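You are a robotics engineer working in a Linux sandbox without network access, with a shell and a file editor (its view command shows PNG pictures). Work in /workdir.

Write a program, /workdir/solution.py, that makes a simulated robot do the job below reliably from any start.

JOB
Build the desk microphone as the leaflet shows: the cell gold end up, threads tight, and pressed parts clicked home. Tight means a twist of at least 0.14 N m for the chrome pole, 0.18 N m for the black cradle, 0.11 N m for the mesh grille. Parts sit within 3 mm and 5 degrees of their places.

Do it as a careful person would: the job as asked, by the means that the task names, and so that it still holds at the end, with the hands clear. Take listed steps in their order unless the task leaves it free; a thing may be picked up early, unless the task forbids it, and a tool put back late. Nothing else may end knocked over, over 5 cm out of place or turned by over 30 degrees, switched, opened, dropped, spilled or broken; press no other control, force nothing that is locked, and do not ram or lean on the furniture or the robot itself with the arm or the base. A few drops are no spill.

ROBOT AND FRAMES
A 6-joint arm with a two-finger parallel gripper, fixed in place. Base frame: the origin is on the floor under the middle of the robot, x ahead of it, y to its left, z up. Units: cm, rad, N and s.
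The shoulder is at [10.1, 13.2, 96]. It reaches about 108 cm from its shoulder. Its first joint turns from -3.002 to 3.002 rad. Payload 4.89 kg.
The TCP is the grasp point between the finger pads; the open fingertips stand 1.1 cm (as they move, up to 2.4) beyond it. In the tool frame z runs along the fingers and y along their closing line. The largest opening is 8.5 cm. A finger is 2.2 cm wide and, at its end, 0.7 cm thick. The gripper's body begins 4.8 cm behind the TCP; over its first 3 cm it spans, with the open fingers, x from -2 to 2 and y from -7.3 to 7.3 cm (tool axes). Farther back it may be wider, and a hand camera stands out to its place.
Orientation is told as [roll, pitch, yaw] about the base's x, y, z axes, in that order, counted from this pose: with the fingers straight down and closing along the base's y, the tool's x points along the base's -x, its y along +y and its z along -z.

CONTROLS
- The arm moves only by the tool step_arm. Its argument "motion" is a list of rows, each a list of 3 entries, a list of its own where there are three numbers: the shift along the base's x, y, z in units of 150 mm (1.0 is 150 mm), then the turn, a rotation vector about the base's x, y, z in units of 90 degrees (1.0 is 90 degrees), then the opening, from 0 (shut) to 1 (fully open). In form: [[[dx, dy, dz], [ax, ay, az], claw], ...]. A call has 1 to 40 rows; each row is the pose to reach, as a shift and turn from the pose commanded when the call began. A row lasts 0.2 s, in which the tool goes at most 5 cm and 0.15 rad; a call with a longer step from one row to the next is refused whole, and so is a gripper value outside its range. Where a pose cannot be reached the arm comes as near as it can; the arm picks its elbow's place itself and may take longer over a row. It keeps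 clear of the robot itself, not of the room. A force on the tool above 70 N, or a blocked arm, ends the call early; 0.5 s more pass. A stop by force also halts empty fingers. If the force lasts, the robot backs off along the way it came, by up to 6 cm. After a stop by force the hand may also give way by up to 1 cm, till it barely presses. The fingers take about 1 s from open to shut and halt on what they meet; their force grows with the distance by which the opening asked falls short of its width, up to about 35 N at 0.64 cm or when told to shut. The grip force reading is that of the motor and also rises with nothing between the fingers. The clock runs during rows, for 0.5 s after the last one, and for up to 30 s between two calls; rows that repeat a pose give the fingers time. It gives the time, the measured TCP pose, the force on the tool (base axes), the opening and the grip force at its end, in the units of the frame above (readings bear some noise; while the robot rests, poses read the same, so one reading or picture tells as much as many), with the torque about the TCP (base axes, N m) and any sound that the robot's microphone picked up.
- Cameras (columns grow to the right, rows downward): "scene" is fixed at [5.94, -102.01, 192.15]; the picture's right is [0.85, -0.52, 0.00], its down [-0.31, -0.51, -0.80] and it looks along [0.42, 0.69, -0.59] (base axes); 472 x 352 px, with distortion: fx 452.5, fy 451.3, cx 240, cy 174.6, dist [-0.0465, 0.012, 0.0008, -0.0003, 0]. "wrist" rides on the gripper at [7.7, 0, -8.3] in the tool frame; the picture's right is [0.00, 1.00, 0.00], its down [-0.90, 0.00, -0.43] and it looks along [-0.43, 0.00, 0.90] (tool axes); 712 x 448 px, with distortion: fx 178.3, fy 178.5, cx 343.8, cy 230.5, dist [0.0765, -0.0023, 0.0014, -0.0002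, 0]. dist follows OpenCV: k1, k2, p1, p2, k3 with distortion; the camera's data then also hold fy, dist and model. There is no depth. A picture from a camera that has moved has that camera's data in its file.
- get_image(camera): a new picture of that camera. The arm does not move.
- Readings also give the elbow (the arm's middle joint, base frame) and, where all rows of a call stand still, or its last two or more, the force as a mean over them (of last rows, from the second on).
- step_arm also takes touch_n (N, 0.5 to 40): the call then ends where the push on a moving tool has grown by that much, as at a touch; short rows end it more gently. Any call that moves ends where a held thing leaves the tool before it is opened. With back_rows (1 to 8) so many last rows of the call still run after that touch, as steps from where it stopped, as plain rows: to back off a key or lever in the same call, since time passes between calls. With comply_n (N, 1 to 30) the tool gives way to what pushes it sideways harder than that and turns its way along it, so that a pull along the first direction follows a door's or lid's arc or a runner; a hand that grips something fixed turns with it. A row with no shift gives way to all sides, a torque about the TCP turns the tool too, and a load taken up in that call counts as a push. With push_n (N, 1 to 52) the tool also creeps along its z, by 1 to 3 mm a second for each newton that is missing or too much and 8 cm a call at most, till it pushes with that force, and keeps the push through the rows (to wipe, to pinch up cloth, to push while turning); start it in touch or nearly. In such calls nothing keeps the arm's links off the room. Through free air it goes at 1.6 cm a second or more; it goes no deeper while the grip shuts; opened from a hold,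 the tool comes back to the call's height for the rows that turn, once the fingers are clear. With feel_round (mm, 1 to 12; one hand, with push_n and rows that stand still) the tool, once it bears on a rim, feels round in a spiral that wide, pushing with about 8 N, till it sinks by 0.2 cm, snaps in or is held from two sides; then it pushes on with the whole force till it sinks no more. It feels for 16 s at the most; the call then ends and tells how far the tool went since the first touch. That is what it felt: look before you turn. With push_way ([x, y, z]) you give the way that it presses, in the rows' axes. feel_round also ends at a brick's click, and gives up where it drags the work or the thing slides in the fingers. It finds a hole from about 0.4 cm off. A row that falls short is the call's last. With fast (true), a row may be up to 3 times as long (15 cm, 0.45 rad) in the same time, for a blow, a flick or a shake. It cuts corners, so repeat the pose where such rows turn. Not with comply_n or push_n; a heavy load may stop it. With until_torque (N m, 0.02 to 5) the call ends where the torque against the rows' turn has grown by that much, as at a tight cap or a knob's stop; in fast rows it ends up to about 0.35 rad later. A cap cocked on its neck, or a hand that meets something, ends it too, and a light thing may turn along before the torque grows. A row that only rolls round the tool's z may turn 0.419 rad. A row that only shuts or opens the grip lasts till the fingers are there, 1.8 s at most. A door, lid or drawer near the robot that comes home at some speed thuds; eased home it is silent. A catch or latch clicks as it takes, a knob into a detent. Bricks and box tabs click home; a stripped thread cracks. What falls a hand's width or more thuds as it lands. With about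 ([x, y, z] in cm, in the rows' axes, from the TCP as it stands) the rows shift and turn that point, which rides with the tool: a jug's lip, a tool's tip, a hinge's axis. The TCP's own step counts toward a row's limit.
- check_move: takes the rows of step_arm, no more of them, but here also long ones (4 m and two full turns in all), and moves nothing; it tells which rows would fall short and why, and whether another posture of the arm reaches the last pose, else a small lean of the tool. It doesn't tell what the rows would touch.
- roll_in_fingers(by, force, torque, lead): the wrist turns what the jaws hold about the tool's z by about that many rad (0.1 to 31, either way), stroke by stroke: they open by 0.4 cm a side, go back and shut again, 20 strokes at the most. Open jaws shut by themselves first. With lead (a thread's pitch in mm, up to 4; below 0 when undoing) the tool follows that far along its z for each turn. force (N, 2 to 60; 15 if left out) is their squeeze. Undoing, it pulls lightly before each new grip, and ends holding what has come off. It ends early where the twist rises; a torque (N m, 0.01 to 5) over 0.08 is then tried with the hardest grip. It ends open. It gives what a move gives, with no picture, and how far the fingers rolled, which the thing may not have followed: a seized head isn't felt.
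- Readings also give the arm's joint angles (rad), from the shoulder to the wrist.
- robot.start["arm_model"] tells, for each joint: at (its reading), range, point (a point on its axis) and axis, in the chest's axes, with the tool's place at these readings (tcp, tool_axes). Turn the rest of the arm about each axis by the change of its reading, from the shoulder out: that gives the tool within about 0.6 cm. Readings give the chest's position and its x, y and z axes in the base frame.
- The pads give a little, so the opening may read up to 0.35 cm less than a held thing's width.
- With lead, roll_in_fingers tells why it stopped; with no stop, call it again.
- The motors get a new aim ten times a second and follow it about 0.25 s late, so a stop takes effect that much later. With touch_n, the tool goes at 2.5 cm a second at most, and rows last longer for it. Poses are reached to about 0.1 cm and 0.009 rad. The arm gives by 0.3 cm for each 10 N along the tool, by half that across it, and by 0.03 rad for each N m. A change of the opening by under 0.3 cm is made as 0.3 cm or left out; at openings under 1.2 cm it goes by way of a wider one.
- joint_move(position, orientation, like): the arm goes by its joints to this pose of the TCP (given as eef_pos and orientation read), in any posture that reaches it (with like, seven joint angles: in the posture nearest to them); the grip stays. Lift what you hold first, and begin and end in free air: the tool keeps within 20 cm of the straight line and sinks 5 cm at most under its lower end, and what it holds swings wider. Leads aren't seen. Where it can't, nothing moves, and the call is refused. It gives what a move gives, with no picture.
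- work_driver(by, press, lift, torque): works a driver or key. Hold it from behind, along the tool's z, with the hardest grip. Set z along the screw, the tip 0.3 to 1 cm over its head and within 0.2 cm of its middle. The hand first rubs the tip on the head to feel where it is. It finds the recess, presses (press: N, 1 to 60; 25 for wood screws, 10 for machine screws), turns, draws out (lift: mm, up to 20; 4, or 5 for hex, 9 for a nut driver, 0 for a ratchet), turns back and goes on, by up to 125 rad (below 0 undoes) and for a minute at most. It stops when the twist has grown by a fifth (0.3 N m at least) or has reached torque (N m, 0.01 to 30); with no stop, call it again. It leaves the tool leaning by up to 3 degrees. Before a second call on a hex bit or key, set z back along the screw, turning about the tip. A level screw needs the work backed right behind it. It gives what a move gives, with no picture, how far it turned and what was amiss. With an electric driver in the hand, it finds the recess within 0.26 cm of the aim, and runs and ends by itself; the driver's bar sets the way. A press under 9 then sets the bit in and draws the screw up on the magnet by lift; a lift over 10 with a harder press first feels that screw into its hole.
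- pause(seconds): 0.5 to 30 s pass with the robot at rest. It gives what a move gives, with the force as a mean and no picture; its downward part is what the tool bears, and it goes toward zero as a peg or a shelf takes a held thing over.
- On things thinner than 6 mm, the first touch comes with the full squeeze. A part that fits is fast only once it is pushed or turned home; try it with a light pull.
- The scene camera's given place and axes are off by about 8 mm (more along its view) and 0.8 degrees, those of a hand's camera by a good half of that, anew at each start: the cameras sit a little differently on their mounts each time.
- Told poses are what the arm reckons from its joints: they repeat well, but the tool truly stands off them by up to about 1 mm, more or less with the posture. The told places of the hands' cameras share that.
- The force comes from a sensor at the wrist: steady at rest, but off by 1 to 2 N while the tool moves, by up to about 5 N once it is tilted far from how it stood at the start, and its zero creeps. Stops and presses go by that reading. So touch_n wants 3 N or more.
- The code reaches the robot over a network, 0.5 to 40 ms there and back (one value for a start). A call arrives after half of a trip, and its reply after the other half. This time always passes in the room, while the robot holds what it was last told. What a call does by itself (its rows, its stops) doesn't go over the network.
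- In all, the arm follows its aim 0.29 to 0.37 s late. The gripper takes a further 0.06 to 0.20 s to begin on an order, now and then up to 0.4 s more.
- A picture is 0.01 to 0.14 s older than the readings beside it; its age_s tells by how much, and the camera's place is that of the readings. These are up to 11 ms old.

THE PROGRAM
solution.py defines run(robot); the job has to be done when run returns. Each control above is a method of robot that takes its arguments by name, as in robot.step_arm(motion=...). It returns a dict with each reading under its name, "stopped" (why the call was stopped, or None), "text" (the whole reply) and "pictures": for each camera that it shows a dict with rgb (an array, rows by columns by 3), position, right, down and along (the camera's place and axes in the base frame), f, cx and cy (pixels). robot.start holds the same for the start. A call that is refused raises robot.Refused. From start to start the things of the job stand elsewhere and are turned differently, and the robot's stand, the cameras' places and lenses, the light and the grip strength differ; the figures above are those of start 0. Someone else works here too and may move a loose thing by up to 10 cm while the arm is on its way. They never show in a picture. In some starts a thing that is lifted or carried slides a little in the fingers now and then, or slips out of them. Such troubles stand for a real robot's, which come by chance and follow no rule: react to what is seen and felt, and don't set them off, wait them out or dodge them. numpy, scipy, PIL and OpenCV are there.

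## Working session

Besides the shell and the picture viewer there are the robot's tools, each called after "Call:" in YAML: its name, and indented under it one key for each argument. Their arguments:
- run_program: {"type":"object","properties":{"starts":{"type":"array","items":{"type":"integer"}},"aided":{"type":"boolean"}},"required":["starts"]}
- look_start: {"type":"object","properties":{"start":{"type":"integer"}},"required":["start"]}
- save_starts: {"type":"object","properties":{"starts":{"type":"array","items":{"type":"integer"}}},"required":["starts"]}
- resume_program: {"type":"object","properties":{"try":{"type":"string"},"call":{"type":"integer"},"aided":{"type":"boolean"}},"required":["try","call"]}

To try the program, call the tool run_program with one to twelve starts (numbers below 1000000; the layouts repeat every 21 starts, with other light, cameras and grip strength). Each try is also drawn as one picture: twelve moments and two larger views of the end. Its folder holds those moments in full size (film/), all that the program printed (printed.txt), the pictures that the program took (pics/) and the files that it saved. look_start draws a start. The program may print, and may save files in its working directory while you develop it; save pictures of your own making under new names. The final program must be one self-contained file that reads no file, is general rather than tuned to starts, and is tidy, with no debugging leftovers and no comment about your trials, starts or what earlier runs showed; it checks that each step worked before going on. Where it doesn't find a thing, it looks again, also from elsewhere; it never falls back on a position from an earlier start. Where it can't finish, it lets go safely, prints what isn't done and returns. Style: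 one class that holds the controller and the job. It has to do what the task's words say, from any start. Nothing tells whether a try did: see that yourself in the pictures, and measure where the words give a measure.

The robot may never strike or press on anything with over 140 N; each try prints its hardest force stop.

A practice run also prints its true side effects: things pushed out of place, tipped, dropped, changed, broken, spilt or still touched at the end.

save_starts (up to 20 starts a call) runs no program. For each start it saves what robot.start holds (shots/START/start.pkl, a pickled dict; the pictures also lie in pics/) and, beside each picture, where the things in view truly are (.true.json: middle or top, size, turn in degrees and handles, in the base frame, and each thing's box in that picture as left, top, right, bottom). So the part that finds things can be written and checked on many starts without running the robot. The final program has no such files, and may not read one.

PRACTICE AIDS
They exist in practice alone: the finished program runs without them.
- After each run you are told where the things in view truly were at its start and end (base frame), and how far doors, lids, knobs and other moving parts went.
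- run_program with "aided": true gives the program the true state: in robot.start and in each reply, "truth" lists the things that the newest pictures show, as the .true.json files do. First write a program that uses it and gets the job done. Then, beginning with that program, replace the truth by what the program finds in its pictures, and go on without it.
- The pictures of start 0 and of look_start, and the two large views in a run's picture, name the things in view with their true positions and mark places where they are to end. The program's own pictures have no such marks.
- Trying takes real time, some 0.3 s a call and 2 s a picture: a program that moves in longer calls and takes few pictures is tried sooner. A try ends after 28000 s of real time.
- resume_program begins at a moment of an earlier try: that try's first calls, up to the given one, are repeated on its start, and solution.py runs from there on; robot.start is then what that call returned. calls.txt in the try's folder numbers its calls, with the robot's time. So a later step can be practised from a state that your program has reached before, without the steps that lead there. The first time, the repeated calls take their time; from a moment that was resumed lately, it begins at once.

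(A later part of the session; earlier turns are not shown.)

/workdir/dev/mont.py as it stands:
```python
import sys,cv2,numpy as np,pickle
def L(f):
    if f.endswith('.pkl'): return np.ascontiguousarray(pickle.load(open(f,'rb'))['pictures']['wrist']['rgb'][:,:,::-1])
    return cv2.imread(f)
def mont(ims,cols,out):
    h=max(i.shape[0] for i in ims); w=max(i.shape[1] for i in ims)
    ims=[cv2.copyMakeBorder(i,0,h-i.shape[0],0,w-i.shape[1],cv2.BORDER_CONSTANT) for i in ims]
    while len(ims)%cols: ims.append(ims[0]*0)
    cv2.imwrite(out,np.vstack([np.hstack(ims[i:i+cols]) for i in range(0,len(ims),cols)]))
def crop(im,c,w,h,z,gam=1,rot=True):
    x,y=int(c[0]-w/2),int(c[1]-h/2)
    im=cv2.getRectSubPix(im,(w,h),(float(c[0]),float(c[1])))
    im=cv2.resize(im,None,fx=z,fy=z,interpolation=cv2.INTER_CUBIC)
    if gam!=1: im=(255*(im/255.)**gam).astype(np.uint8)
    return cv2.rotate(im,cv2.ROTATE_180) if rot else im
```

```bash
cd /workdir; cat src/a_geom.py src/b_arm.py src/b_shapes.py src/c_cam.py
```

```text
"""Builds the desk microphone. Lengths are in cm, angles in rad, forces in N, twists in N m.

A pose is a 4 x 4 matrix in the base frame. A part's own frame has its origin in the middle of the
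part's foot and z along its axis, pointing up in the finished microphone.
"""
from itertools import islice, product
from types import SimpleNamespace

import cv2
import numpy as np
from scipy.optimize import least_squares
from scipy.spatial.transform import Rotation

X, Y, Z = np.eye(3)
TABLE = 80.0
DEGREE = np.pi / 180


# ---------------------------------------------------------------- poses

def turn(vector):
    """Rotation matrices of rotation vectors."""
    vector = np.asarray(vector, float)
    return Rotation.from_rotvec(vector.reshape(-1, 3)).as_matrix().reshape(vector.shape + (3,))


def about(axis, angle):
    return turn(np.multiply.outer(angle, axis))


def pose(place=(0, 0, 0), axes=np.eye(3)):
    place, axes = np.asarray(place, float), np.asarray(axes, float)
    out = np.zeros(np.broadcast_shapes(place.shape[:-1], axes.shape[:-2]) + (4, 4))
    out[..., :3, :3], out[..., :3, 3], out[..., 3, 3] = axes, place, 1
    return out


def shifted(poses, by):
    return pose(poses[..., :3, 3] + by, poses[..., :3, :3])


def carry(poses, points):
    """Points of a body's frame, for each of its poses."""
    return points @ np.swapaxes(poses[..., :3, :3], -1, -2) + poses[..., None, :3, 3]


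def length(vectors):
    return np.sqrt(np.einsum('...i,...i->...', vectors, vectors))


def unit(vectors):
    return vectors / np.maximum(length(vectors), 1e-9)[..., None]


def heading(vector):
    return np.arctan2(vector[..., 1], vector[..., 0])


def wrapped(angle, period=2 * np.pi):
    return (angle + period / 2) % period - period / 2


def hand_axes(yaw, pitch=0.0):
    """Tool axes with the fingers down, pitched away from the camera's side and then yawed."""
    return about(Z, yaw) @ about(Y, -np.asarray(pitch)) @ np.diag([-1.0, 1.0, -1.0])


# ---------------------------------------------------------------- shapes

def lathe(profile, sides=24, stretch=(1, 1), at=np.eye(4), step=0.4):
    """Samples of the faces and creases of a turned shape, or with four sides of a box.

    The profile lists (radius, height, finish of the band up to the next entry) from the middle of
    the foot round to the middle of the top.
    """
    angle = (np.arange(sides + 1) + 0.5) * 2 * np.pi / sides
    rim = np.stack([np.cos(angle) * stretch[0], np.sin(angle) * stretch[1], 0 * angle], 1)
    rim *= np.sqrt(2) if sides == 4 else 1
    rings = carry(at, np.array([rim * max(r, 1e-3) + Z * z for r, z, _ in profile]))
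    normals = unit(np.cross(rings[1:, 1:] - rings[:-1, :-1], rings[1:, :-1] - rings[:-1, 1:]))
    faces, creases = [], []

    def spread(size):
        count = int(np.ceil(size / step))
        return (np.arange(count)[:, None] + 0.5) / count

    def crease(a, b, normal, other, sharp):
        along = spread(length(b - a))
        creases.extend([*point, *unit(b - a), *normal, *other, length(b - a) / len(along), sharp]
                       for point in a + along * (b - a))

    for i, j in product(range(len(profile) - 1), range(sides)):
        a, b, c, d = rings[i, j], rings[i, j + 1], rings[i + 1, j], rings[i + 1, j + 1]
        normal, finish = normals[i, j], profile[i][2]
        rows = spread(length(c + d - a - b) / 2)
        for left, right in zip(a + rows * (c - a), b + rows * (d - b)):
            along = spread(length(right - left))
            area = length(np.cross(right - left, c - a)) / len(rows) / len(along)
            if finish != 'any':
                faces.extend([*point, *normal, area, FINISHES.index(finish)] for point in left + along * (right - left))
        crease(a, c, normal, normals[i, j - 1], normal @ normals[i, j - 1] < .5)
        if i:
            crease(a, b, normal, normals[i - 1, j], finish != profile[i - 1][2] and (finish != 'any' or length(normal - normals[i - 1, j]) > .1))
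    return np.array(faces), np.array(creases)


def solid(middle, radius, half_height, half_width=None):
    """A cylinder along z, or with a half width a box, as a coarse stand-in for clearances."""
    return (middle if np.ndim(middle) == 2 else pose(middle)), radius, half_width, half_height


def distance(solids, points):
    """Signed distance of points from the nearest of the solids."""
    nearest = np.full(points.shape[:-1], 99.0)
    for at, radius, half_width, half_height in solids:
        local = np.abs((points - at[:3, 3]) @ at[:3, :3])
        if half_width is None:
            gaps = np.hypot(local[..., 0], local[..., 1]) - radius, local[..., 2] - half_height
        else:
            gaps = local[..., 0] - radius, local[..., 1] - half_width, local[..., 2] - half_height
        outside = np.sqrt(sum(np.maximum(gap, 0) ** 2 for gap in gaps))
        nearest = np.minimum(nearest, outside + np.minimum(np.maximum.reduce(gaps), 0))
    return nearest


def placed(solids, at):
    return [(at @ own, *sizes) for own, *sizes in solids]


def column(radius, low, high, x=0.0):
    return solid((x, 0, (low + high) / 2), radius, (high - low) / 2)


def shape(pieces, solids, radius, height, fringe=()):
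    """A thing's model. Its fringe, such as leaves, hides little but has to be kept clear of."""
    faces, creases = (np.concatenate(part) for part in zip(*pieces))
    return SimpleNamespace(faces=faces, creases=creases, solids=solids, bulk=solids + list(fringe), radius=radius,
                           height=height, heart=np.average(faces[:, 2], weights=faces[:, 6]))


# ---------------------------------------------------------------- the arm

SHOULDER = np.array([6.0, 0.0, 96.0])
UPPER_ARM, FOREARM, OFFSET, WRIST, HAND = 42.5, 39.2, 13.4, 10.0, 24.2
JOINTS_LOW = np.array([-2.9, -1.55, 0.2, -1.05, 0.25, -2.9])
JOINTS_HIGH = np.array([2.9, 1.85, 2.75, 4.65, 2.89, 2.9])
ARM_RADIUS, PAD_HALF_WIDTH, PAD_LENGTH = 4.6, 1.1, 3.75


def arm_plane(first_joint):
    out = np.stack([np.cos(first_joint), np.sin(first_joint), 0 * first_joint], -1)
    return out, np.cross(Z, out)


def joints_for(tools):
    """The six joint angles that give tool poses, in the arm's usual posture."""
    fingers = tools[..., :3, 2]
    wrist = tools[..., :3, 3] - HAND * fingers - SHOULDER
    first = heading(wrist) - np.arcsin(np.minimum(OFFSET / np.maximum(length(wrist[..., :2]), 1e-6), 1))
    out, left = arm_plane(first)
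    link = unit(np.cross(fingers, left))
    end = wrist - WRIST * link
    ahead, above = np.sum(end * out, -1), end[..., 2]
    elbow = np.arccos(np.clip((ahead ** 2 + above ** 2 - UPPER_ARM ** 2 - FOREARM ** 2) / (2 * UPPER_ARM * FOREARM), -1, 1))
    lift = np.arctan2(ahead, above) - np.arctan2(FOREARM * np.sin(elbow), UPPER_ARM + FOREARM * np.cos(elbow))
    bend = lift + elbow - np.arctan2(np.sum(link * out, -1), link[..., 2]) + np.pi / 2
    swing = np.arccos(np.clip(np.sum(fingers * left, -1), -1, 1))
    roll = np.arctan2(np.sum(tools[..., :3, 1] * link, -1), -np.sum(tools[..., :3, 0] * link, -1))
    return np.stack([first, lift, elbow, bend, swing, roll], -1)


def within_range(joints):
    return np.all((joints > JOINTS_LOW) & (joints < JOINTS_HIGH), -1)


def arm_at(joints):
    """The tool poses at joint angles, and the middles of balls that cover the forearm and wrist."""
    out, left = arm_plane(joints[..., 0])
    lift, elbow, bend, swing, roll = (joints[..., k, None] for k in range(1, 6))
    upper, fore, link = (np.sin(a) * out + np.cos(a) * Z for a in (lift, lift + elbow, lift + elbow - bend + np.pi / 2))
    fingers = np.cos(swing) * left + np.sin(swing) * np.cross(left, link)
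    across = np.cross(fingers, link)
    end = SHOULDER + UPPER_ARM * upper + FOREARM * fore
    wrist = end + OFFSET * left + WRIST * link
    axes = np.stack([-np.sin(roll) * across - np.cos(roll) * link, np.sin(roll) * link - np.cos(roll) * across, fingers], -1)
    balls = ([end + .7 * left - k * fore for k in (3, 6, 9, 12, 16, 20, 24)] + [end + k * left for k in (-1.8, 1, 4, 7, 10)]
             + [wrist - k * link for k in (12, 9, 6, 3)] + [wrist + k * fingers for k in (-2, 1, 4, 7, 10)])
    return pose(wrist + HAND * fingers, axes), np.stack(balls, -2)


def fingertip(opening):
    """How far the fingertips stand beyond the TCP."""
    return np.sqrt(5.75 ** 2 - (opening / 2 - .55) ** 2) - 3.3


def hand_balls(opening):
    """Balls (x, y, z, radius) in the tool frame that cover the gripper and what is mounted on it."""
    tip, pad = fingertip(opening), opening / 2
    finger = [(x, pad + .35, tip - z, .38) for x in (-.75, 0, .75) for z in (.35, 1.1, 1.9, 2.7, 3.4)]
    knuckle, crank = np.array([0, pad + 2.57, tip - 5.1]), np.array([0, 5.7 + opening / 14, -6.35 - .28 * opening])
    finger += [(x, pad + y, tip - z, r) for x in (-.55, .55) for y, z, r in ((.8, 3.4, .75), (1.6, 4.3, .9))]
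    finger += [(*(knuckle + k * (crank - knuckle) + x * X), .85) for k in (0, .33, .66, 1) for x in (-.45, .45)]
    finger += [(x, 1.32 + k * (pad - .55), -7.75 + k * (tip + 3.3), .8) for k in (.25, .5, .75, 1) for x in (-1.25, 1.25)]
    finger += [(0, 4.3, -9, 1.6), (0, 1.6, -8, 2.3), (-4.2, 1.5, -10.3, 2.4)]
    return np.array(finger + [(x, -y, z, r) for x, y, z, r in finger]
                    + [(0, 0, -10, 3.9), (0, 0, -12, 3.9), (5.5, 0, -10.7, 1.4), (8.4, 0, -9.5, 3.0)])


# ---------------------------------------------------------------- the things

# Mean and spread of each finish's brightness, warmth and greenness, in logs relative to the wooden top.
LOOKS = {
    'wood': (-0.02, -0.02, 0.00, 0.14, 0.05, 0.015),
    'black': (-0.83, -0.38, -0.03, 0.21, 0.11, 0.020),
    'chrome': (0.19, -0.36, -0.03, 0.15, 0.06, 0.014),
    'mesh': (-0.08, -0.39, -0.02, 0.14, 0.08, 0.014),
    'satin': (0.07, -0.26, 0.00, 0.12, 0.05, 0.015),
    'white': (0.32, -0.45, -0.02, 0.27, 0.09, 0.016),
    'red': (-0.47, 0.57, -0.25, 0.14, 0.13, 0.059),
    'green': (-0.66, -0.10, 0.32, 0.28, 0.18, 0.132),
    'gold': (-0.22, 0.56, 0.23, 0.15, 0.18, 0.067),
    'blue': (-0.22, -0.76, -0.11, 0.14, 0.20, 0.026),
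    'dark': (-1.81, -0.16, -0.01, 0.41, 0.12, 0.037),
    'grey': (-0.56, -0.40, -0.04, 0.20, 0.11, 0.016),
    'oak': (-0.27, 0.17, 0.03, 0.18, 0.08, 0.020),
    'paper': (0.45, -0.45, -0.02, 0.24, 0.04, 0.013),
    'leaf': (-0.98, -0.20, 0.40, 0.43, 0.12, 0.207),
    'maroon': (-0.37, 0.29, -0.32, 0.16, 0.15, 0.075),
    'mirror': (-0.17, -0.14, 0.00, 0.19, 0.11, 0.020),
    'thread': (-0.10, -0.33, -0.02, 0.20, 0.10, 0.015),
    'any': (-0.30, -0.30, 0.00, 0.70, 0.60, 0.300),
}
FINISHES = list(LOOKS)
METALS = [FINISHES.index(name) for name in ('chrome', 'satin')]


def turned(profile, solids):
    return shape([lathe(profile)], solids, max(band[0] for band in profile), profile[-1][1])


def bare_top(x, y, half_depth, half_width):
    faces, creases = lathe([(1, 0, 'wood'), (0, 0, 'wood')], 4, (half_depth, half_width), pose((x, y, 0)), 1.5)
    return faces, creases[:0]


SOCKET = np.array([5.45, 0.0, 0.0])
DISC = pose((0, 0, 18.7), about(Y, np.pi / 2))
SHEET = pose((-9.65, 0, 0), about(Y, 0.468))
SHAPES = {
    'base': shape([lathe([(0, 0, 'black'), (7, 0, 'black'), (7, .6, 'black'), (2.2, 1.5, 'black'), (1.4, 2.2, 'black'),
                          (.5, 2.2, 'thread'), (.5, 3.4, 'chrome'), (0, 3.4, 'chrome')], 48)],
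                  [column(7, 0, .7), column(4.5, 0, 1.2), column(2.2, 0, 2.2), column(.5, 0, 3.4)], radius=7, height=3.4,
                  fringe=[column(6.5, 0, 3)]),
    'socket': shape([lathe([(.88, .9, 'black'), (.88, 3, 'black'), (.4, 3, 'dark'), (0, 3, 'dark')], 4, at=pose(SOCKET), step=.15)],
                    [solid(SOCKET + 1.5 * Z, .88, 1.5, .88)], radius=7, height=3),
    'pole': turned([(0, 0, 'dark'), (.5, 0, 'chrome'), (1.1, 0, 'chrome'), (1.1, 6, 'chrome'), (.5, 6, 'thread'), (.5, 7.9, 'chrome'),
                    (0, 7.9, 'chrome')], [column(1.1, 0, 6), column(.5, 6, 7.9)]),
    'ring': turned([(0, 0, 'any'), (.55, 0, 'red'), (1.6, 0, 'red'), (1.6, .9, 'red'), (.55, .9, 'any'), (0, .9, 'any')],
                   [column(1.6, 0, .9)]),
    'cradle': turned([(0, 0, 'black'), (1.2, 0, 'black'), (1.2, 1.4, 'black'), (2.4, 1.4, 'black'), (2.4, 2.05, 'grey'),
                      (2.4, 2.25, 'black'), (2.4, 3.3, 'grey'), (2.4, 3.5, 'black'), (2.4, 4.05, 'black'),
                      (2.28, 4.2, 'black'), (2.03, 4.2, 'dark'), (0, 4.2, 'dark')],
                     [column(1.2, 0, 1.4), column(2.4, 1.4, 4.2)]),
    'barrel': turned([(0, 0, 'satin'), (1.65, 0, 'satin'), (1.9, .25, 'satin'), (1.9, 5.7, 'blue'), (1.9, 6.3, 'satin'),
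                      (1.9, 6.9, 'satin'), (1.6, 6.9, 'satin'), (1.6, 7.7, 'satin'), (1.05, 7.7, 'satin'),
                      (1.05, 8.6, 'satin'), (.75, 8.6, 'dark'), (0, 8.6, 'dark')],
                     [column(1.9, 0, 6.9), column(1.6, 6.9, 7.7), column(1.05, 7.7, 8.6)]),
    'cell': turned([(0, 0, 'any'), (.7, 0, 'green'), (.7, 3.4, 'gold'), (.7, 4.85, 'gold'), (0, 5, 'gold')],
                   [column(.7, 0, 5)]),
    'capsule': turned([(0, 0, 'any'), (1.4, 0, 'white'), (1.4, 1.9, 'gold'), (1.4, 2.8, 'gold'), (1.25, 2.95, 'gold'),
                       (0, 3, 'gold')], [column(1.4, 0, 3)]),
    'grille': turned([(0, 0, 'dark'), (1.65, 0, 'satin'), (2.1, 0, 'satin'), (2.1, 1, 'mesh'), (2.15, 2, 'mesh'), (2.15, 4.2, 'mesh'),
                      (1.9, 4.75, 'mesh'), (1.2, 5.15, 'mesh'), (0, 5.3, 'mesh')], [column(2.15, 0, 4.6), column(1.5, 4.6, 5.3)]),
    'shield': shape([lathe([(0, 0, 'chrome'), (.35, 0, 'chrome'), (.35, 1.4, 'chrome')], 4, step=.2),
                     lathe([(.35, 1.4, 'black'), (.8, 1.4, 'black'), (.8, 4.9, 'black'), (.3, 4.9, 'black'), (.3, 14.7, 'black')]),
                     lathe([(0, -.38, 'black'), (4, -.38, 'black'), (4, .38, 'black'), (0, .38, 'black')], 48, at=DISC)],
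                    [column(.5, 0, 1.4), column(.8, 1.4, 4.9), column(.3, 4.9, 14.7), solid(DISC, 4, .4)],
                    radius=.8, height=22.7),
    'block': shape([lathe([(1, 0, 'oak'), (1, 2.2, 'oak'), (0, 2.2, 'oak')], 4, (7.5, 2.2))],
                   [solid(1.1 * Z, 7.5, 1.1, 2.2)], radius=7.8, height=2.2),
    'leaflet': shape([lathe([(1, 0, 'paper'), (1, 7, 'any'), (1, 29.7, 'any'), (0, 29.7, 'any')], 4, (.05, 21), SHEET, 1.5),
                      bare_top(-12.65, 0, 3, 21), bare_top(-6, 25, 7, 4), bare_top(-6, -25, 7, 4)],
                     [solid(SHEET @ pose((10, 0, 9.85)), 10, 20, 21)], radius=21, height=26.5),
    'books': shape([lathe([(1, 2.2, 'maroon'), (0, 2.2, 'maroon')], 4, (10, 13), step=1.5)], [solid(1.1 * Z, 10, 1.1, 13)],
                   radius=13, height=2.2, fringe=[solid(1.2 * Z, 12.8, 1.2, 15.8)]),
    'pen pot': shape([lathe([(0, 0, 'any'), (4, 0, 'black'), (4, .3, 'black'), (0, .3, 'black')], step=.7)], [column(4, 0, .3)],
                     radius=4, height=.3, fringe=[column(4.2, 0, 10), column(4.8, 10, 17.7)]),
    'fern': shape([lathe([(4.3, 0, 'white'), (5.6, 4, 'white'), (5.8, 8, 'leaf'), (0, 16, 'leaf')], step=1)],
                  [column(4.3, 0, 8)], radius=6, height=16, fringe=[column(6.5, 0, 9), column(13, 8, 24)]),
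}


# ---------------------------------------------------------------- pictures

def project(view, points):
    """Pixels of points in the base frame."""
    local = ((points - view.at[:3, 3]) @ view.at[:3, :3]).astype(np.float32)
    depth = np.maximum(local[..., 2], 1e-3)
    x, y = np.clip(local[..., 0] / depth, -3, 3), np.clip(local[..., 1] / depth, -3, 3)
    k1, k2, p1, p2, k3 = view.dist
    r2 = x * x + y * y
    gain = 1 + r2 * (k1 + r2 * (k2 + r2 * k3)) + 2 * (p1 * y + p2 * x)
    fx, fy, cx, cy = view.lens
    return np.stack([fx * (x * gain + p2 * r2) + cx, fy * (y * gain + p1 * r2) + cy], -1)


def sight_lines(view, pixels):
    """Directions of pixels in the camera's frame."""
    fx, fy, cx, cy = view.lens
    flat = cv2.undistortPointsIter(np.reshape(pixels, (-1, 1, 2)).astype(float), np.array([[fx, 0, cx], [0, fy, cy], [0, 0, 1]]),
                                   np.array(view.dist), None, None, (3, 40, 1e-8))[:, 0]
    return np.c_[flat, np.ones(len(flat))]


def sample(image, pixels):
    """Bilinear values of an image, zero outside it."""
    flat = pixels.reshape(-1, 2).astype(np.float32)
    rows = np.r_[flat, np.zeros((1024 - len(flat) % 1024, 2), np.float32)].reshape(-1, 1024, 2)
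    values = cv2.remap(image, rows, None, cv2.INTER_LINEAR).reshape((-1,) + image.shape[2:])
    return values[:len(flat)].reshape(pixels.shape[:-1] + image.shape[2:])


def hidden(view, points, solids):
    """Which points lie behind one of the solids."""
    way = view.at[:3, 3] - points
    reach, way = length(way), unit(way)
    gone, behind = np.full(len(points), 0.3), np.zeros(len(points), bool)
    for _ in range(16):
        gap = distance(solids, points + way * np.minimum(gone, reach)[:, None])
        behind |= gap < -0.08
        gone += np.maximum(gap, 0.35)
    return behind


def outline(view, body, at):
    """Which crease samples of a body show as lines in the picture."""
    eye = (view.at[:3, 3] - at[:3, 3]) @ at[:3, :3]
    way = eye - body.creases[:, :3]
    one, other = (np.einsum('ij,ij->i', way, body.creases[:, k:k + 3]) > 0 for k in (6, 9))
    return (one != other) | (one & other & (body.creases[:, 13] > 0))


def on_table(view, pixels):
    way = sight_lines(view, pixels) @ view.at[:3, :3].T
    return view.at[:3, 3] + way * ((TABLE - view.at[2, 3]) / np.minimum(way[:, 2], -1e-3))[:, None]


def mask_hand(view, margin):
    """Marks the pixels that the gripper leaves open."""
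    view.open = np.ones(view.rgb.shape[:2], np.float32)
    corners = unit(np.array([way for way in product((-1, 0, 1), repeat=3) if any(way)], float))
    balls = hand_balls(view.opening)[:-2]
    for pixels in project(view, carry(view.tool, balls[:, None, :3] + corners * (balls[:, 3, None, None] + margin))):
        cv2.fillConvexPoly(view.open, cv2.convexHull(np.round(pixels).astype(np.int32)), 0)


def develop(view, is_top):
    """Expresses a picture's colours relative to the wooden top, which cancels exposure and colour cast."""
    rgb = cv2.GaussianBlur(view.rgb.astype(np.float32), (0, 0), 0.7)
    pixels = np.mgrid[4:rgb.shape[1]:8, 4:rgb.shape[0]:8].reshape(2, -1).T
    seen = sample(rgb, pixels)
    wooden = uncovered(view, pixels) & (seen[:, 0] > 1.15 * seen[:, 2]) & (seen[:, 0] < 1.55 * seen[:, 1]) & (seen[:, 0] > 45)
    top = wooden & is_top(on_table(view, pixels))
    rgb /= np.median(seen[next((choice for choice in (top, wooden) if choice.sum() > 30), slice(None))], 0) + 1e-3
    grey = rgb.mean(2, keepdims=True)
    view.tones = grey / np.float32(np.sqrt(3)) + 2 * (rgb - grey)
    colours = np.log(rgb + .08) - np.float32(np.log(1.08))
    colours = colours @ np.float32([[1 / 3, 1, -.5], [1 / 3, 0, 1], [1 / 3, -1, -.5]])
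    usual = sum((.7 if name == 'wood' else .3 / len(LOOKS)) * np.exp(log_chance(colours, k)) for k, name in enumerate(LOOKS))
    view.colours = np.dstack([colours, np.log(usual)])


def log_chance(colours, finish):
    look = np.float32(list(LOOKS.values()))[finish]
    off = (colours - look[..., :3]) / look[..., 3:]
    return -4 * np.log1p(np.einsum('...i,...i->...', off, off) / 5) - np.log(look[..., 3:].prod(-1))


def uncovered(view, pixels):
    return sample(view.open, pixels) > 0.99
```

```bash
cd /workdir; cat src/d_fit.py src/e_plan.py
```

```text
# ---------------------------------------------------------------- finding things

EDGE_STEP, EDGE_WORTH = 0.3, 12.0


def likeness(view, pixels, finish):
    """Log odds that pixels show the given finishes."""
    seen = sample(view.colours, pixels)
    return np.clip(log_chance(seen[..., :3], finish) - seen[..., 3], -3, 3)


def faces_seen(view, faces, poses):
    """The places of face samples, the pixels that each covers and its finish; bare metal may mirror the top."""
    points, normals = carry(poses, faces[:, :3]), faces[:, 3:6] @ np.swapaxes(poses[..., :3, :3], -1, -2)
    way = view.at[:3, 3] - points
    facing, finish = np.sum(way * normals, -1), faces[:, 7].astype(int)
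    mirrors = np.isin(finish, METALS) & (2 * facing * normals[..., 2] < way[..., 2])
    area = faces[:, 6] * np.maximum(facing, 0) / length(way) ** 3 * view.lens[0] ** 2
    return points, area, np.where(mirrors, FINISHES.index('mirror'), finish)


def marks(view, body, at, solids, count, rng):
    """Samples of the faces and lines of a body that a picture should show, with their weights."""
    solids = solids + placed(body.solids, at)

    def choose(rows, shown):
        shown = np.flatnonzero(shown)
        rows = rows[rng.permutation(shown)[:count]]
        points = carry(at, rows[:, :3])
        keep = uncovered(view, project(view, points)) & ~hidden(view, points, solids)
        return rows[keep], points[keep], len(shown) / max(len(rows), 1)

    faces, _, share = choose(body.faces, faces_seen(view, body.faces, at)[1] > 0)
    _, area, finish = faces_seen(view, faces, at)
    area *= share
    lines, points, share = choose(body.creases, outline(view, body, at))
    along = (project(view, points + .05 * lines[:, 3:6] @ at[:3, :3].T) - project(view, points)) / .05
    return SimpleNamespace(view=view, faces=faces[:, :3], finish=finish, area=area, lines=lines[:, :3],
                           across=unit(along)[:, ::-1] * [1, -1], span=share * lines[:, 12] * length(along))


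def agreement(seen, poses, reach=1.0):
    """How well the colours and the lines of a picture agree with a body at each of the poses."""
    view = seen.view
    colours = likeness(view, project(view, carry(poses, seen.faces)), seen.finish) @ seen.area
    pixels = project(view, carry(poses, seen.lines))
    step = length(sample(view.tones, pixels + reach * seen.across) - sample(view.tones, pixels - reach * seen.across))
    return colours, (step / (step + EDGE_STEP)) @ seen.span


def freedoms(shifts=(), turns=()):
    return np.array([np.r_[shift, 0, 0, 0] for shift in shifts] + [np.r_[0, 0, 0, vector] for vector in turns])


def on_top(shift, yaw):
    """The freedom of a thing that rests on the top."""
    return freedoms([shift * X, shift * Y], [yaw * Z])


def middle(body, at):
    return at[..., :3, 3] + body.height / 2 * at[..., :3, 2]


def fit(views, body, at, freedom, solids=(), count=160, rounds=10):
    """The pose near a guess that agrees best with the pictures.

    Each row of freedom is a likely error of the guess: a shift and a turn about the body's middle.
    """
    rng = np.random.default_rng(0)
    pivot, best, spread = middle(body, at), np.zeros(len(freedom)), np.eye(len(freedom))

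    def moved(amounts):
        change = amounts @ freedom
        axes = turn(change[..., 3:])
        return pose(pivot + change[..., :3] - axes @ pivot, axes) @ at

    seen = [marks(view, body, at, list(solids), count, rng) for view in views]
    for stage in range(rounds):
        if stage == rounds // 2:
            seen = [marks(view, body, moved(best), list(solids), count, rng) for view in views]
        tries = rng.multivariate_normal(np.zeros(len(best)), spread, 10 * len(best) + 10)
        tries = best + np.r_[tries, -tries]
        poses, reach = moved(tries), 2.0 if stage < rounds // 3 else 1.0
        score = sum(colours + EDGE_WORTH / reach * lines for colours, lines in (agreement(one, poses, reach) for one in seen))
        elite = tries[np.argsort(-score)[:len(tries) // 7]]
        spread = .25 * spread + .75 * (elite - best).T @ (elite - best) / len(elite)
        best = elite.mean(0)
    at = moved(best)
    colours, lines = np.sum([agreement(one, at) for one in seen], 0)
    area, span = sum(one.area.sum() for one in seen), sum(one.span.sum() for one in seen)
    colour, sharpness = colours / max(area, 1), lines / max(span, 1)
    return SimpleNamespace(at=at, score=colours + EDGE_WORTH * lines, area=area, colour=colour, lines=sharpness,
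                           quality=colour + 8 * sharpness)


def rests(name, yaws):
    """The ways in which a thing can rest over the origin, each in so many turns as matter."""
    body, spin = SHAPES[name], pose(0 * Z, about(Z, np.arange(yaws) * 2 * np.pi / yaws))
    upright = pose(.8 * Z if name == 'shield' else 0 * Z)
    ways = [spin @ upright if name in ('block', 'books', 'shield') else upright[None]]
    if name in ('pole', 'cradle', 'barrel', 'cell', 'capsule', 'grille', 'shield'):
        ways.append(spin @ pose((-body.heart, 0, body.radius), about(Y, np.pi / 2)))
    if name in ('cradle', 'barrel', 'cell', 'capsule', 'grille'):
        ways.append(pose([body.height * Z], about(X, np.pi)))
    return ways


def gain(measure, views, before):
    """By how much more pictures show of something than those taken before."""
    return sum(map(measure, views)) - sum(map(measure, before))


def candidates(views, before, name, spots, solids):
    """Resting poses of a thing over those spots where the pictures show its colours."""
    body, poses = SHAPES[name], []
    spots, around = spots[distance(solids, spots + .3 * Z) > 0], about(Z, np.arange(4) * np.pi / 2) @ X * (body.radius + 1.5)

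    def shows(view, points):
        pixels = project(view, points)
        return uncovered(view, pixels) * np.max([likeness(view, pixels, k) for k in set(body.faces[:, 7].astype(int))], 0)

    for way in rests(name, 16):
        hearts = spots + carry(way[0], body.heart * Z[None])[0]
        promise = gain(lambda view: shows(view, hearts) - shows(view, hearts[:, None] + around).mean(1) / 3, views, before)
        poses.extend((pose(spots[np.argsort(-promise)[:6000 // len(way)]])[:, None] @ way).reshape(-1, 4, 4))
    points = carry(np.reshape(poses, (-1, 4, 4)), body.faces[::len(body.faces) // 16, :3])
    low = points[..., 2:] < TABLE + 3
    return np.reshape(poses, (-1, 4, 4))[np.sum(distance(solids, np.where(low, points * [1, 1, 0] + (TABLE + .4) * Z, points)) < -.2, 1) < 4]


def best_apart(poses, body, most):
    """The leading poses, but only so many from each hand's breadth of the top."""
    counts, keep = {}, []
    for cell in map(tuple, middle(body, poses)[:, :2] // 5):
        counts[cell] = counts.get(cell, 0) + 1
        keep.append(counts[cell] <= most)
    return poses[np.array(keep, bool)]


def search(views, before, body, poses, solids):
    """The best fit among many rough poses, if there is any. What the pictures taken before show as well doesn't count."""
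    rng, found = np.random.default_rng(0), []

    def colour_score(view):
        points, area, finish = faces_seen(view, faces, poses)
        pixels = project(view, points)
        return np.sum(area / faces[:, 6] * uncovered(view, pixels) * likeness(view, pixels, finish), 1)

    for count in (30, 200):
        faces = body.faces[rng.choice(len(body.faces), count, p=body.faces[:, 6] / body.faces[:, 6].sum())]
        poses = best_apart(poses[np.argsort(-gain(colour_score, views, before))], body, 60)[:800]
    while len(poses) and len(found) < 6:
        one = fit(views, body, poses[0], on_top(.4 + body.radius / 20, .15), solids, 100, 6)
        earlier = fit(before, body, one.at, on_top(.1, 0), solids, 100, 2).quality if before else 0
        found.append((one.quality - max(earlier, 0), one.area, one.at))
        poses = poses[(length(middle(body, poses) - middle(body, poses[0])) > 3) | (abs(poses[:, :3, 2] @ poses[0, :3, 2]) < .7)]
    novelty, _, best = max(found, key=lambda one: one[0] * one[1] ** .2, default=(0, 0, None))
    if novelty < 1.2:
        return None
    turned_round = pose(middle(body, best)) @ pose(0 * Z, about(Z, np.pi)) @ shifted(best, -middle(body, best))
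    return max((fit(views, body, at, on_top(.3 + body.radius / 50, .05), solids) for at in (best, turned_round)),
               key=lambda one: one.score)


def spots_on(at, half_depth, half_width, step):
    """A grid of points about the origin of a level frame."""
    return carry(at, np.mgrid[-half_depth:half_depth:step, -half_width:half_width:step, 0:1].reshape(3, -1).T)


def bareness(views, points):
    """Mean log odds that the pictures show bare wood at points of the top."""
    seen = [(uncovered(view, pixels), likeness(view, pixels, 0)) for view in views for pixels in [project(view, points)]]
    return (sum(shown * odds for shown, odds in seen) - 1) / (sum(shown for shown, _ in seen) + .3)


def find_top(views, leaflet):
    """The wooden top as a flat box, from the steps in the pictures at its front edge and ends."""
    frames = leaflet @ pose(-15 * X, about(Z, np.arange(-.2, .2, .015)))
    maps = bareness(views, spots_on(frames, 30, 90, .5)).reshape(-1, 120, 360)
    across = maps[:, :, 100:280].mean(2)
    k, front = np.unravel_index(np.argmax(across[:, 2:60] - across[:, :58]), (len(frames), 58))
    right, left = np.flatnonzero(np.percentile(maps[k, front + 3:front + 25], 70, axis=0) > -1.3)[[0, -1]] / 2 - 90
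    front, back = (front + 1) / 2 - 30, 25
    return solid(frames[k] @ pose(((front + back) / 2, (left + right) / 2, 0)), (back - front) / 2, 0, (left - right) / 2)


def calibrated(views, things, mount):
    """The hand camera's offset from its told place that makes the pictures of things agree."""
    names, sightings = list(things), []
    for view, (k, name) in product(views, enumerate(names)):
        body, at = SHAPES[name], things[name]
        others = [one for other in names if other != name for one in placed(SHAPES[other].solids, things[other])]
        way = middle(body, at) - view.at[:3, 3]
        across = unit(np.cross(way, view.at[:3, 1]))
        found = fit([view], body, at, freedoms([.25 * across, .25 * unit(np.cross(way, across))]), others, rounds=8)
        whole = faces_seen(view, body.faces, at)[1].sum()
        if found.area > .7 * whole and found.colour > .8:
            sightings.append((view.told, unit((middle(body, found.at) - view.at[:3, 3]) @ view.at[:3, :3]), k))
    if len(sightings) < 12:
        return mount
    told, ways, which = (np.array(column) for column in zip(*sightings))
    places = np.array([middle(SHAPES[name], things[name]) for name in names])

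    def misses(x):
        eyes = told @ pose(x[:3], turn(x[3:6]))
        points = places + np.c_[x[6:].reshape(-1, 2), np.zeros(len(names))]
        seen = unit(np.einsum('ni,nij->nj', points[which] - eyes[:, :3, 3], eyes[:, :3, :3]))
        return np.r_[(seen - ways).ravel() / .002, x[:3] / .5, x[3:6] / .01, x[6:]]

    x = least_squares(misses, np.zeros(6 + 2 * len(names)), loss='soft_l1').x
    return pose(x[:3], turn(x[3:6]))


# ---------------------------------------------------------------- the parts and how to hold them

OPEN, GAPE, LIFT, MARGIN = 8.5, 1.7, 3.0, 0.3


def spec(width, stretch, tip, seat, loose, fixing, twist=None, shut=0.0):
    """A part's width and the stretch of its axis that has this width, the height of the fingertips on it, the height of its
    seat over the top, how far above that it rests until it is fixed, the twist to give it and the opening that holds it."""
    return SimpleNamespace(width=width, stretch=stretch, tip=tip, seat=seat, loose=loose, fixing=fixing, twist=twist, shut=shut)


PARTS = {
    'pole': spec(2.2, (0, 6), 2.6, 2.2, .6, 'screw', twist=.16),
    'ring': spec(3.2, (0, .9), .2, 8.2, 0, 'lay', shut=2.9),
    'cradle': spec(4.8, (1.4, 4.2), 1.3, 9.1, .6, 'screw', twist=.24),
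    'barrel': spec(3.8, (.3, 6.9), 3.2, 10.9, .15, 'press'),
    'cell': spec(1.4, (0, 5), 3.7, 15.5, .3, 'lay'),
    'capsule': spec(2.8, (0, 3), .5, 18.7, .15, 'press'),
    'grille': spec(4.3, (0, 4.2), .6, 17.85, .4, 'screw', twist=.15),
    'shield': spec(1.6, (1.4, 4.9), None, 1.6, .2, 'press'),
}


def seat(name):
    """A part's place in the frame of the base."""
    return pose(PARTS[name].seat * Z + SOCKET * (name == 'shield'))


def stack(names):
    """The model of the base with the named parts on its axis."""
    bodies = [(SHAPES['base'], 0)] + [(SHAPES[name], PARTS[name].seat) for name in names]
    pieces = [[np.c_[rows[:, :3] + height * Z, rows[:, 3:]] for rows in (body.faces, body.creases)] for body, height in bodies]
    solids = [one for body, height in bodies for one in placed(body.solids, pose(height * Z))]
    return shape(pieces, solids, SHAPES['base'].radius, max(body.height + height for body, height in bodies))


def spins(count):
    return pose(0 * Z, about(Z, np.arange(count) * 2 * np.pi / count))


def upright(at):
    return at[..., 2, 2] > .95


def grasp(name, pitch, height, depth):
    """The tool's pose in a part's frame with the fingertips so deep past that height of its axis."""
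    axes = hand_axes(0, pitch)
    return pose(height * Z + (depth - fingertip(PARTS[name].width)) * axes[:, 2], axes)


def grasps(name, pitches):
    """The ways to hold a part at those pitches, all round it, and how firm each is."""
    part, found = PARTS[name], []
    axis, body = np.outer(np.arange(*part.stretch, .05), Z), hand_balls(part.width)
    body = body[body[:, 3] > .8]
    for pitch, height, depth in product(pitches, np.linspace(part.stretch[0], part.stretch[1] + 1.5, 11), (-1.8, -1.3, -.8, -.5, -.2, .1, .4, .8, 1.3, 2)):
        tool = grasp(name, pitch * DEGREE, height, depth)
        across, _, along = (carry(np.linalg.inv(tool), axis) - fingertip(part.width) * Z).T
        pinched = axis[(abs(across) < PAD_HALF_WIDTH - .3) & (along < 0) & (along > -PAD_LENGTH), 2]
        if .05 * len(pinched) > min(.9, .5 * np.ptp(part.stretch)) and np.all(
                distance(SHAPES[name].solids, carry(tool, body[:, :3])) > body[:, 3] - .15):
            found.append((tool, .5 * min(.05 * len(pinched), 2.8) - .15 * abs(pinched.mean() - np.mean(part.stretch)) + .2 * min(depth, 1)))
    tools, firmness = map(np.array, zip(*found))
    return (spins(48)[:, None] @ tools).reshape(-1, 4, 4), np.tile(firmness, 48)


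# ---------------------------------------------------------------- planning

def room(tools, opening, solids, load=np.zeros((0, 3))):
    """The least clearance of arm, hand and load (points in the tool frame) at each tool pose; negative where it won't do.

    The hand's balls grow with their distance from the fingers. The gap to the top, which is well known, counts threefold.
    """
    joints, hand = joints_for(tools), hand_balls(opening)
    points = np.r_[hand[:, :3], load]
    radii = np.r_[hand[:, 3] + .05 * np.maximum(length(hand[:, :3]) - 5, 0), np.zeros(len(load))]
    result = np.where(within_range(joints), 3 * np.min(tools[..., 2, :3] @ points.T + tools[..., 2, 3:] - radii - TABLE, -1), -9.0)
    usable = result > 0
    arm = arm_at(joints[usable])[1]
    arm_gaps = np.minimum(distance(solids, arm), arm[..., 2] - TABLE) - ARM_RADIUS
    gaps = distance(solids, carry(tools[usable], points)) - radii
    result[usable] = np.minimum(result[usable], np.minimum(gaps.min(-1), arm_gaps.min(-1)))
    return result


def drawn_back(tools, by):
    return tools @ pose(np.multiply.outer(-np.asarray(by, float), Z))


def lead(name, holds):
    """How far the open hand has to draw back from a grasp to be clear of the part."""
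    points = carry(np.linalg.inv(holds), SHAPES[name].faces[::37, :3])
    return np.max(np.where(abs(points[..., 0]) < 2, fingertip(PARTS[name].width) - points[..., 2], 0), -1) + 1.5


def room_to_handle(name, at, holds, solids):
    """The clearance for the open hand to come and go along its fingers, and for the shut hand to go up and down."""
    tools, width = at @ holds, PARTS[name].width
    result = np.where((tools[:, 2, 2] < -.25) & (abs(tools[:, 2, 1]) < .3), 9.0, -9.0)
    leads = np.zeros(len(tools))
    leads[result > 0] = lead(name, holds[result > 0] if holds.ndim == 3 else holds)
    for back, up, gape in ((0, 0, 0), (0, 0, GAPE), (0, LIFT, 0), (.35, 0, GAPE), (.7, 0, GAPE), (1, 0, GAPE)):
        usable = result > 0
        there = shifted(drawn_back(tools[usable], back * leads[usable]), up * Z)
        result[usable] = np.minimum(result[usable], room(there, width + gape, solids))
    return result


def plan_centring(name, at, solids, margin=MARGIN):
    """Two grasps from above, a quarter turn apart, that centre a standing part in the fingers, or None."""
    holds = spins(24) @ grasp(name, 0, PARTS[name].tip, 0)
    gaps, rolls = np.minimum(room_to_handle(name, at, holds, solids), 1.5), joints_for(at @ holds)[:, 5]
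    pairs = [[k, (k + 6) % 24] for k in range(24) if abs(rolls[k] - rolls[(k + 6) % 24]) < 2]
    best = max(pairs, key=lambda pair: gaps[pair].sum() + 3 * gaps[pair].min() - .1 * abs(rolls[pair[1]]))
    return holds[best] if upright(at) and gaps[best].min() > margin else None


def plan_transfer(name, at, pitches, goals, costs, solids):
    """A grasp that takes a part from its pose to a goal, and that goal, or None. Each row of goals has its cost."""
    def ease(tools, gaps):
        return np.where(gaps > MARGIN, 2 * np.minimum(gaps, 1.2) + tools[:, 2, 2] ** 2 - 3 * abs(tools[:, 2, 1]), -np.inf)

    holds, worth = grasps(name, sorted({side * pitch for pitch in pitches for side in (-1, 1)}))
    goals, costs = goals.reshape(-1, 4, 4), np.repeat(costs, goals.shape[1])
    worth += ease(at @ holds, room_to_handle(name, at, holds, solids))
    best, best_worth, tried = None, -np.inf, {}
    for k in np.argsort(-worth):
        if not len(goals) or worth[k] + 3.4 - costs.min() <= best_worth:
            break
        lean = (*np.round(holds[k, :3, 2], 1), holds[k, 2, 0] > 0)
        tried[lean] = tried.get(lean, 0) + 1
        if tried[lean] <= 3:
            total = worth[k] + ease(goals @ holds[k], room_to_handle(name, goals, holds[k], solids)) - costs
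            if total.max() > best_worth:
                best, best_worth = (holds[k], goals[total.argmax()]), total.max()
    return best


def rotation_between(start, end):
    return Rotation.from_matrix(np.reshape(end[..., :3, :3] @ np.swapaxes(start[..., :3, :3], -1, -2), (-1, 3, 3))).as_rotvec()


def straight(start, end, step, angle_step=.12):
    """Poses at even steps along a line, the end included."""
    shift, swing = end[:3, 3] - start[:3, 3], rotation_between(start, end)[0]
    count = int(max(length(shift) / step, length(swing) / angle_step)) + 1
    share = np.arange(1, count + 1)[:, None] / count
    return pose(start[:3, 3] + share * shift, turn(share * swing) @ start[:3, :3])


def through(stations):
    """Tool poses, a row's step apart, as the joints go evenly from station to station."""
    poses = []
    for start, end in zip(stations, stations[1:]):
        fine = arm_at(np.linspace(start, end, 9))[0]
        steps = max(length(np.diff(fine[:, :3, 3], axis=0)).max() / 2.5, length(rotation_between(fine[:-1], fine[1:])).max() / .125)
        poses.extend(arm_at(np.linspace(start, end, int(8 * steps) + 2)[1:])[0])
    return np.array(poses)


def route(start, goal, clearance, cruise):
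    """A clear way between tool poses, at the cruising height or as little above it as can be, or None."""
    rng, ends = np.random.default_rng(0), np.array([start, goal])
    inward = unit((SHOULDER - ends[:, :3, 3]) * [1, 1, 0])
    rise = max(*ends[:, 2, 3], cruise) - ends[:, 2, 3]

    def detours():
        if ends[:, 2, 3].min() > cruise or length((goal - start)[:3, 3]) < 5:
            yield []
        for back, up in sorted(product((0, 6, 14, 24), (0, 3, 7, 12, 18, 25, 32)), key=lambda way: 2 * way[0] + way[1]):
            yield joints_for(shifted(ends, np.outer(rise + up, Z) + back * inward))
        yield []
        for _ in range(250):
            up = rng.uniform(0, 25)
            lifted = joints_for(shifted(ends, np.outer(rng.uniform(0, up, 2), Z) + rng.uniform(-1, 8, (2, 1)) * inward))
            between = shifted(arm_at(lifted[0] + rng.random(6) * (lifted[1] - lifted[0]))[0], up * Z + rng.uniform(0, 20) * inward[0])
            yield lifted[0], joints_for(between), lifted[1]

    at_ends, best, best_gap = clearance(ends), None, -9
    for count, stations in enumerate(detours()):
        if not all(map(within_range, stations)):
            continue
        poses = through([joints_for(start), *stations, joints_for(goal)])
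        away = length(poses[:, None, :3, 3] - ends[:, :3, 3])
        gaps, ramp = clearance(poses), np.min(at_ends + .2 * away, 1)
        if np.all(gaps > np.minimum(ramp - .25, 2)):
            return poses
        if np.min(gaps - np.minimum(ramp - .25, .4)) > best_gap:
            best, best_gap = poses, np.min(gaps - np.minimum(ramp - .25, .4))
        if count > 60 and best_gap > .3:
            break
    return best if best_gap > 0 else None
```

```bash
cd /workdir; cat mk.sh dev/wrap.py dev/show.py dev/dv.py dev/plan1.py; ls runs/025_start4 runs/025_start4/film; du -sh runs; df -h . | tail -1
```

```text
#!/bin/bash
# mk.sh [dev [experiment.py]] : builds solution.py
cd /workdir; cat src/[a-z]_*.py > solution.py
if [ "$1" = dev ]; then [ -n "$2" ] && cat "$2" >> solution.py; cat dev/wrap.py >> solution.py; fi
python -c "import ast;ast.parse(open('/workdir/solution.py').read())" && wc -l solution.py


# ================= DEV WRAPPER =================
import pickle as _pk, sys as _sys, time as _tm, traceback as _tb
_LOG=[]; _B=[None]
def _where():
    f=_sys._getframe(2); out=[]
    while f:
        if f.f_locals.get('self') is _B[0] and f.f_code.co_name not in('move','follow','<genexpr>','<listcomp>','<lambda>','build'):
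            n=f.f_locals.get('name'); out.append(f.f_code.co_name+('(%s)'%n if f.f_code.co_name=='assemble' else ''))
        f=f.f_back
    return out[::-1]
def _state():
    b=_B[0]; return dict(things=dict(b.things),held=b.held,hold=b.hold,built=list(b.built),mount=b.mount,cpu=_tm.process_time(),wall=_tm.time()) if b and hasattr(b,'held') else {}
class _Rec:
    def __init__(s,r): s.r=r; s.start=r.start; s.Refused=r.Refused; _LOG.append(('start',{},r.start,[],{}))
    def __getattr__(s,n):
        f=getattr(s.r,n)
        def g(**kw):
            w=_where(); st=_state(); o=f(**kw); _LOG.append((n,kw,o,w,st)); return o
        return g
_fit=fit
def fit(views,body,at,*a,**k):
    r=_fit(views,body,at,*a,**k); c=_sys._getframe(1).f_code.co_name
    if c not in('search','<genexpr>','calibrated'):
        _LOG.append(('fit',dict(name=next((n for n,b in SHAPES.items() if b is body),'stack'),guess=at,views=len(views)),vars(r),_where(),_state()))
    return r
_SB=Setback.__init__
def _sb(self,*a): _SB(self,*a); _LOG.append(('setback',{},dict(text=str(a)),_where(),_state()))
Setback.__init__=_sb
_init=MicrophoneBuilder.__init__
def _i(self,r): _B[0]=self; _init(self,r)
MicrophoneBuilder.__init__=_i
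_run=run
def run(robot):
    t=_tm.time()
    try: (globals().get('EXPERIMENT') or _run)(_Rec(robot))
    except Exception: print(''.join(_tb.format_exc().splitlines(True)[-7:]))
    finally:
        _pk.dump(_LOG,open('log.pkl','wb')); print('calls',sum(l[0]=='step_arm' for l in _LOG),'pics',sum(l[0]=='get_image' for l in _LOG),'cpu %.0f wall %.0f'%(_tm.process_time(),_tm.time()-t))
"""show.py RUN [regex on the stack] : condensed log"""
from dv import *
import re,os
def load(run):
    d=glob.glob(f'/workdir/runs/{run}*')[0] if '_' not in run else f'/workdir/runs/{run}'
    return pickle.load(open(d+'/log.pkl','rb'))
def truth_of(o): return {NAMES[t['name']]:t for t in o.get('truth',[]) if t['name'] in NAMES}
KNOWN=('time_s','eef_pos','orientation','contact_force','wrist_torque','opening','grip_force','joint','elbow','chest','mean force','taken')
def extra(o):
    t=' | '.join(l for l in o['text'].split('\n') if not l.startswith(KNOWN))
    return t.replace("the force on the tool changed by as much as was asked; the commanded pose now lies on the row's line, as far along as the tool got",'touch').replace('stopped in row','row').replace('; the commanded pose is now the measured one','')
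if __name__=='__main__':
    log=load(sys.argv[1]); pat=sys.argv[2] if len(sys.argv)>2 else '.'; T={}; k=0
    for i,(n,kw,o,w,st) in enumerate(log):
        lab='/'.join(w).replace('assemble','')
        if n in('get_image','step_arm'): k+=1
        if n=='get_image': T=truth_of(o)
        if not re.search(pat,lab+' '+n): continue
        if n=='step_arm':
            opt=' '.join(f'{a}={b}' for a,b in kw.items() if a not in('motion','push_way'))
            print(k,lab[-42:],len(kw['motion']),opt,'t%.0f'%o['time_s'],np.array(o['eef_pos']),'q6 %.2f'%o['joint angles'][-1],'F',o['contact_force'],'Tz',o['wrist_torque'][2],'w',o['opening'],extra(o))
        elif n=='fit':
            nm=kw['name']; b=SHAPES['base' if nm=='stack' else nm]; t=T.get('base' if nm=='stack' else nm)
            e=10*(middle(b,o['at'])-t['centre']) if t else None
            print(k,lab[-42:],'FIT',nm,'moved',np.round(10*(middle(b,o['at'])-middle(b,kw['guess'])),1),'%.1fdeg'%(length(rotation_between(kw['guess'],o['at'])[0])/DEGREE),'err',None if e is None else np.round(e,1),'tilt',t and t['tilt'],'col %.2f lin %.2f area %.0f'%(o['colour'],o['lines'],o['area']))
        elif n=='setback': print(k,lab,'SETBACK',o['text'])
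def views_of(log,pat,mount=None):
    """(index, view, truth, state) of the pictures whose label matches"""
    out=[]; last=None; k=0; leaf=[l[4]['things']['leaflet'] for l in log if l[4] and 'leaflet' in l[4].get('things',{})][-1]; inv=np.linalg.inv(leaf)
    for n,kw,o,w,st in log:
        if n in('get_image','step_arm'): k+=1
        if n in('step_arm','start'): last=o
        if n=='get_image' and re.search(pat,'/'.join(w)):
            v=rawview(o['pictures']['wrist'],np.zeros(6)); v.at=v.told@(st['mount'] if mount is None else mount); v.tool=tool_of(last); v.opening=last['opening']; mask_hand(v,.15)
            develop(v,lambda p:(lambda q:(q[:,0]>-29)&(q[:,0]<-10)&(np.abs(q[:,1])<45))(carry(inv,p))); v.k=k; v.truth=truth_of(o); v.st=st; v.label='/'.join(w); out.append(v)
    return out
"""dev helpers on top of the program's modules"""
import sys,pickle,glob,time
sys.path.insert(0,'/workdir/dev')
from mont import mont,crop
for _f in sorted(glob.glob('/workdir/src/[a-z]_*.py')): exec(compile(open(_f).read(),_f,'exec'))
np.set_printoptions(precision=2,suppress=True,linewidth=190)
FIX=pickle.load(open('/workdir/data/fix.pkl','rb'))
NAMES={'round stand base':'base','chrome pole':'pole','red damping ring':'ring','black cradle':'cradle','green cell':'cell','gold topped capsule':'capsule','mesh grille':'grille','pop shield':'shield','oak parts block':'block','microphone barrel':'barrel','leaflet':'leaflet','fern':'fern','pen pot':'pens'}
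def rawview(pic,fix):
    told=pose(pic['position'],np.stack([pic['right'],pic['down'],pic['along']],1))
    return SimpleNamespace(rgb=pic['rgb'],told=told,at=told@pose(fix[:3],turn(fix[3:6])),dist=[float(x) for x in pic['dist']],lens=[float(pic[k]) for k in('f','fy','cx','cy')])
def overlay(v,items,centre=None,half=6,size=340,gam=0.65):
    """items: (body,pose)"""
    b,at=items[0]; c=carry(at,np.array([[0,0,b.height/2]]))[0] if centre is None else np.array(centre,float)
    q=project(v,c); w=half*v.lens[0]/((c-v.at[:3,3])@v.at[:3,2]); z=size/(2*w)
    M=np.array([[z,0,size/2-z*q[0]],[0,z,size/2-z*q[1]]],float)
    im=cv2.warpAffine(np.ascontiguousarray(v.rgb[:,:,::-1]),M,(size,size),flags=cv2.INTER_CUBIC); im=(255*(im/255.)**gam).astype(np.uint8)
    for b,at in items:
        P=carry(at,b.creases[outline(v,b,at),:3]); P=P[~hidden(v,P,placed(b.solids,at))]
        for a in project(v,P)*z+M[:,2]:
            if np.abs(a).max()<5000: cv2.circle(im,(int(a[0]*8),int(a[1]*8)),7,(0,255,0),-1,cv2.LINE_AA,3)
    return im
def survey(s):
    log=pickle.load(open(f'/workdir/data/survey{s}.pkl','rb')); P=[]; T={}
    for n,kw,o in log:
        for t in o.get('truth',[]):
            if t['name'] in NAMES: T[NAMES[t['name']]]=t
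        if 'eef_pos' in o: last=o
        if n=='get_image': P.append((o['pictures']['wrist'],last))
    return P,T
def lying(c,yaw,b): 
    R=about(Z,yaw)@about(Y,np.pi/2); return pose(np.array([c[0],c[1],TABLE+b.radius])-R[:,2]*b.height/2,R)
def tool_of(r): return pose(r['eef_pos'],Rotation.from_euler('xyz',r['orientation']).as_matrix()@hand_axes(0))
def table_frame(T):
    f=T['fern']; R=about(Z,(f['yaw']+90)*DEGREE); o=np.array(f['centre'])+R@[6.2,-40,0]; o[2]=TABLE
    return pose(o,R)
def devview(pic,r,fix,desk):
    v=rawview(pic,fix); v.tool=tool_of(r); v.opening=r['opening']; mask_hand(v,.15); inv=np.linalg.inv(desk)
    def top(p):
        q=carry(inv,p); return (q[:,0]>-29)&(q[:,0]<-10)&(np.abs(q[:,1])<45)
    develop(v,top); return v
def standing(t,dy=0): return pose([*t['centre'][:2],t['foot_top_z'][0]],about(Z,(t['yaw']+dy)*DEGREE))
def poses():
    W=pickle.load(open('/workdir/data/poses.pkl','rb'))
    for A in W.values(): A['books']=A.pop('magazines')
    return W
from dv import *
W=poses()
class R: start={}
for s in eval(sys.argv[1]):
    P,T=survey(s); b=MicrophoneBuilder(R); b.things=dict(W[s]); L=W[s]['leaflet']
    d=table_frame(T); at=d@pose((-10.7,-15,0)); b.top=solid(at,20.7,0,69); depth,width=20.7,69
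    b.walls=[solid(at @ pose((depth + 20) * X), 20, 200, 200)] + [solid(at @ pose(side * (width + 19) * Y), 200, 200, 20) for side in (-1, 1)]
    out=[]; t0=time.time()
    for n in list(PARTS)[:-1]:
        o=n[:4]
        for k in range(4):
            h=plan_centring(n,b.things[n],b.obstacles(n))
            if h is not None: break
            p=b.plan_shift(n)
            if not p: o+=' NONE'; break
            a=b.things[n]@p[0]; c=p[1]@p[0]
            o+=' [%s %.0f/%.0f g%.1f/%.1f d%.0f]'%('up' if upright(p[1]) else 'LAY',np.degrees(np.arccos(-a[2,2])),np.degrees(np.arccos(-c[2,2])),*room_to_handle(n,np.array([b.things[n],p[1]]),p[0],b.obstacles(n)),length((c-a)[:3,3]))
            b.things[n]=p[1]
        if len(o)>4: out.append(o)
        b.built.append(n); b.put('base',b.things['base'])
    print(s,' '.join(out),'%.0fs'%(time.time()-t0),flush=True)
runs/025_start4:
calls.txt
film
film.png
log.pkl
pics
printed.txt
solution.py

runs/025_start4/film:
00_0s.png
01_72s.png
02_116s.png
03_178s.png
04_253s.png
05_356s.png
06_504s.png
07_699s.png
08_962s.png
09_1128s.png
10_1323s.png
11_1504s.png
1.2G	runs
/dev/vda        252G  2.8G   79G   4% /
```

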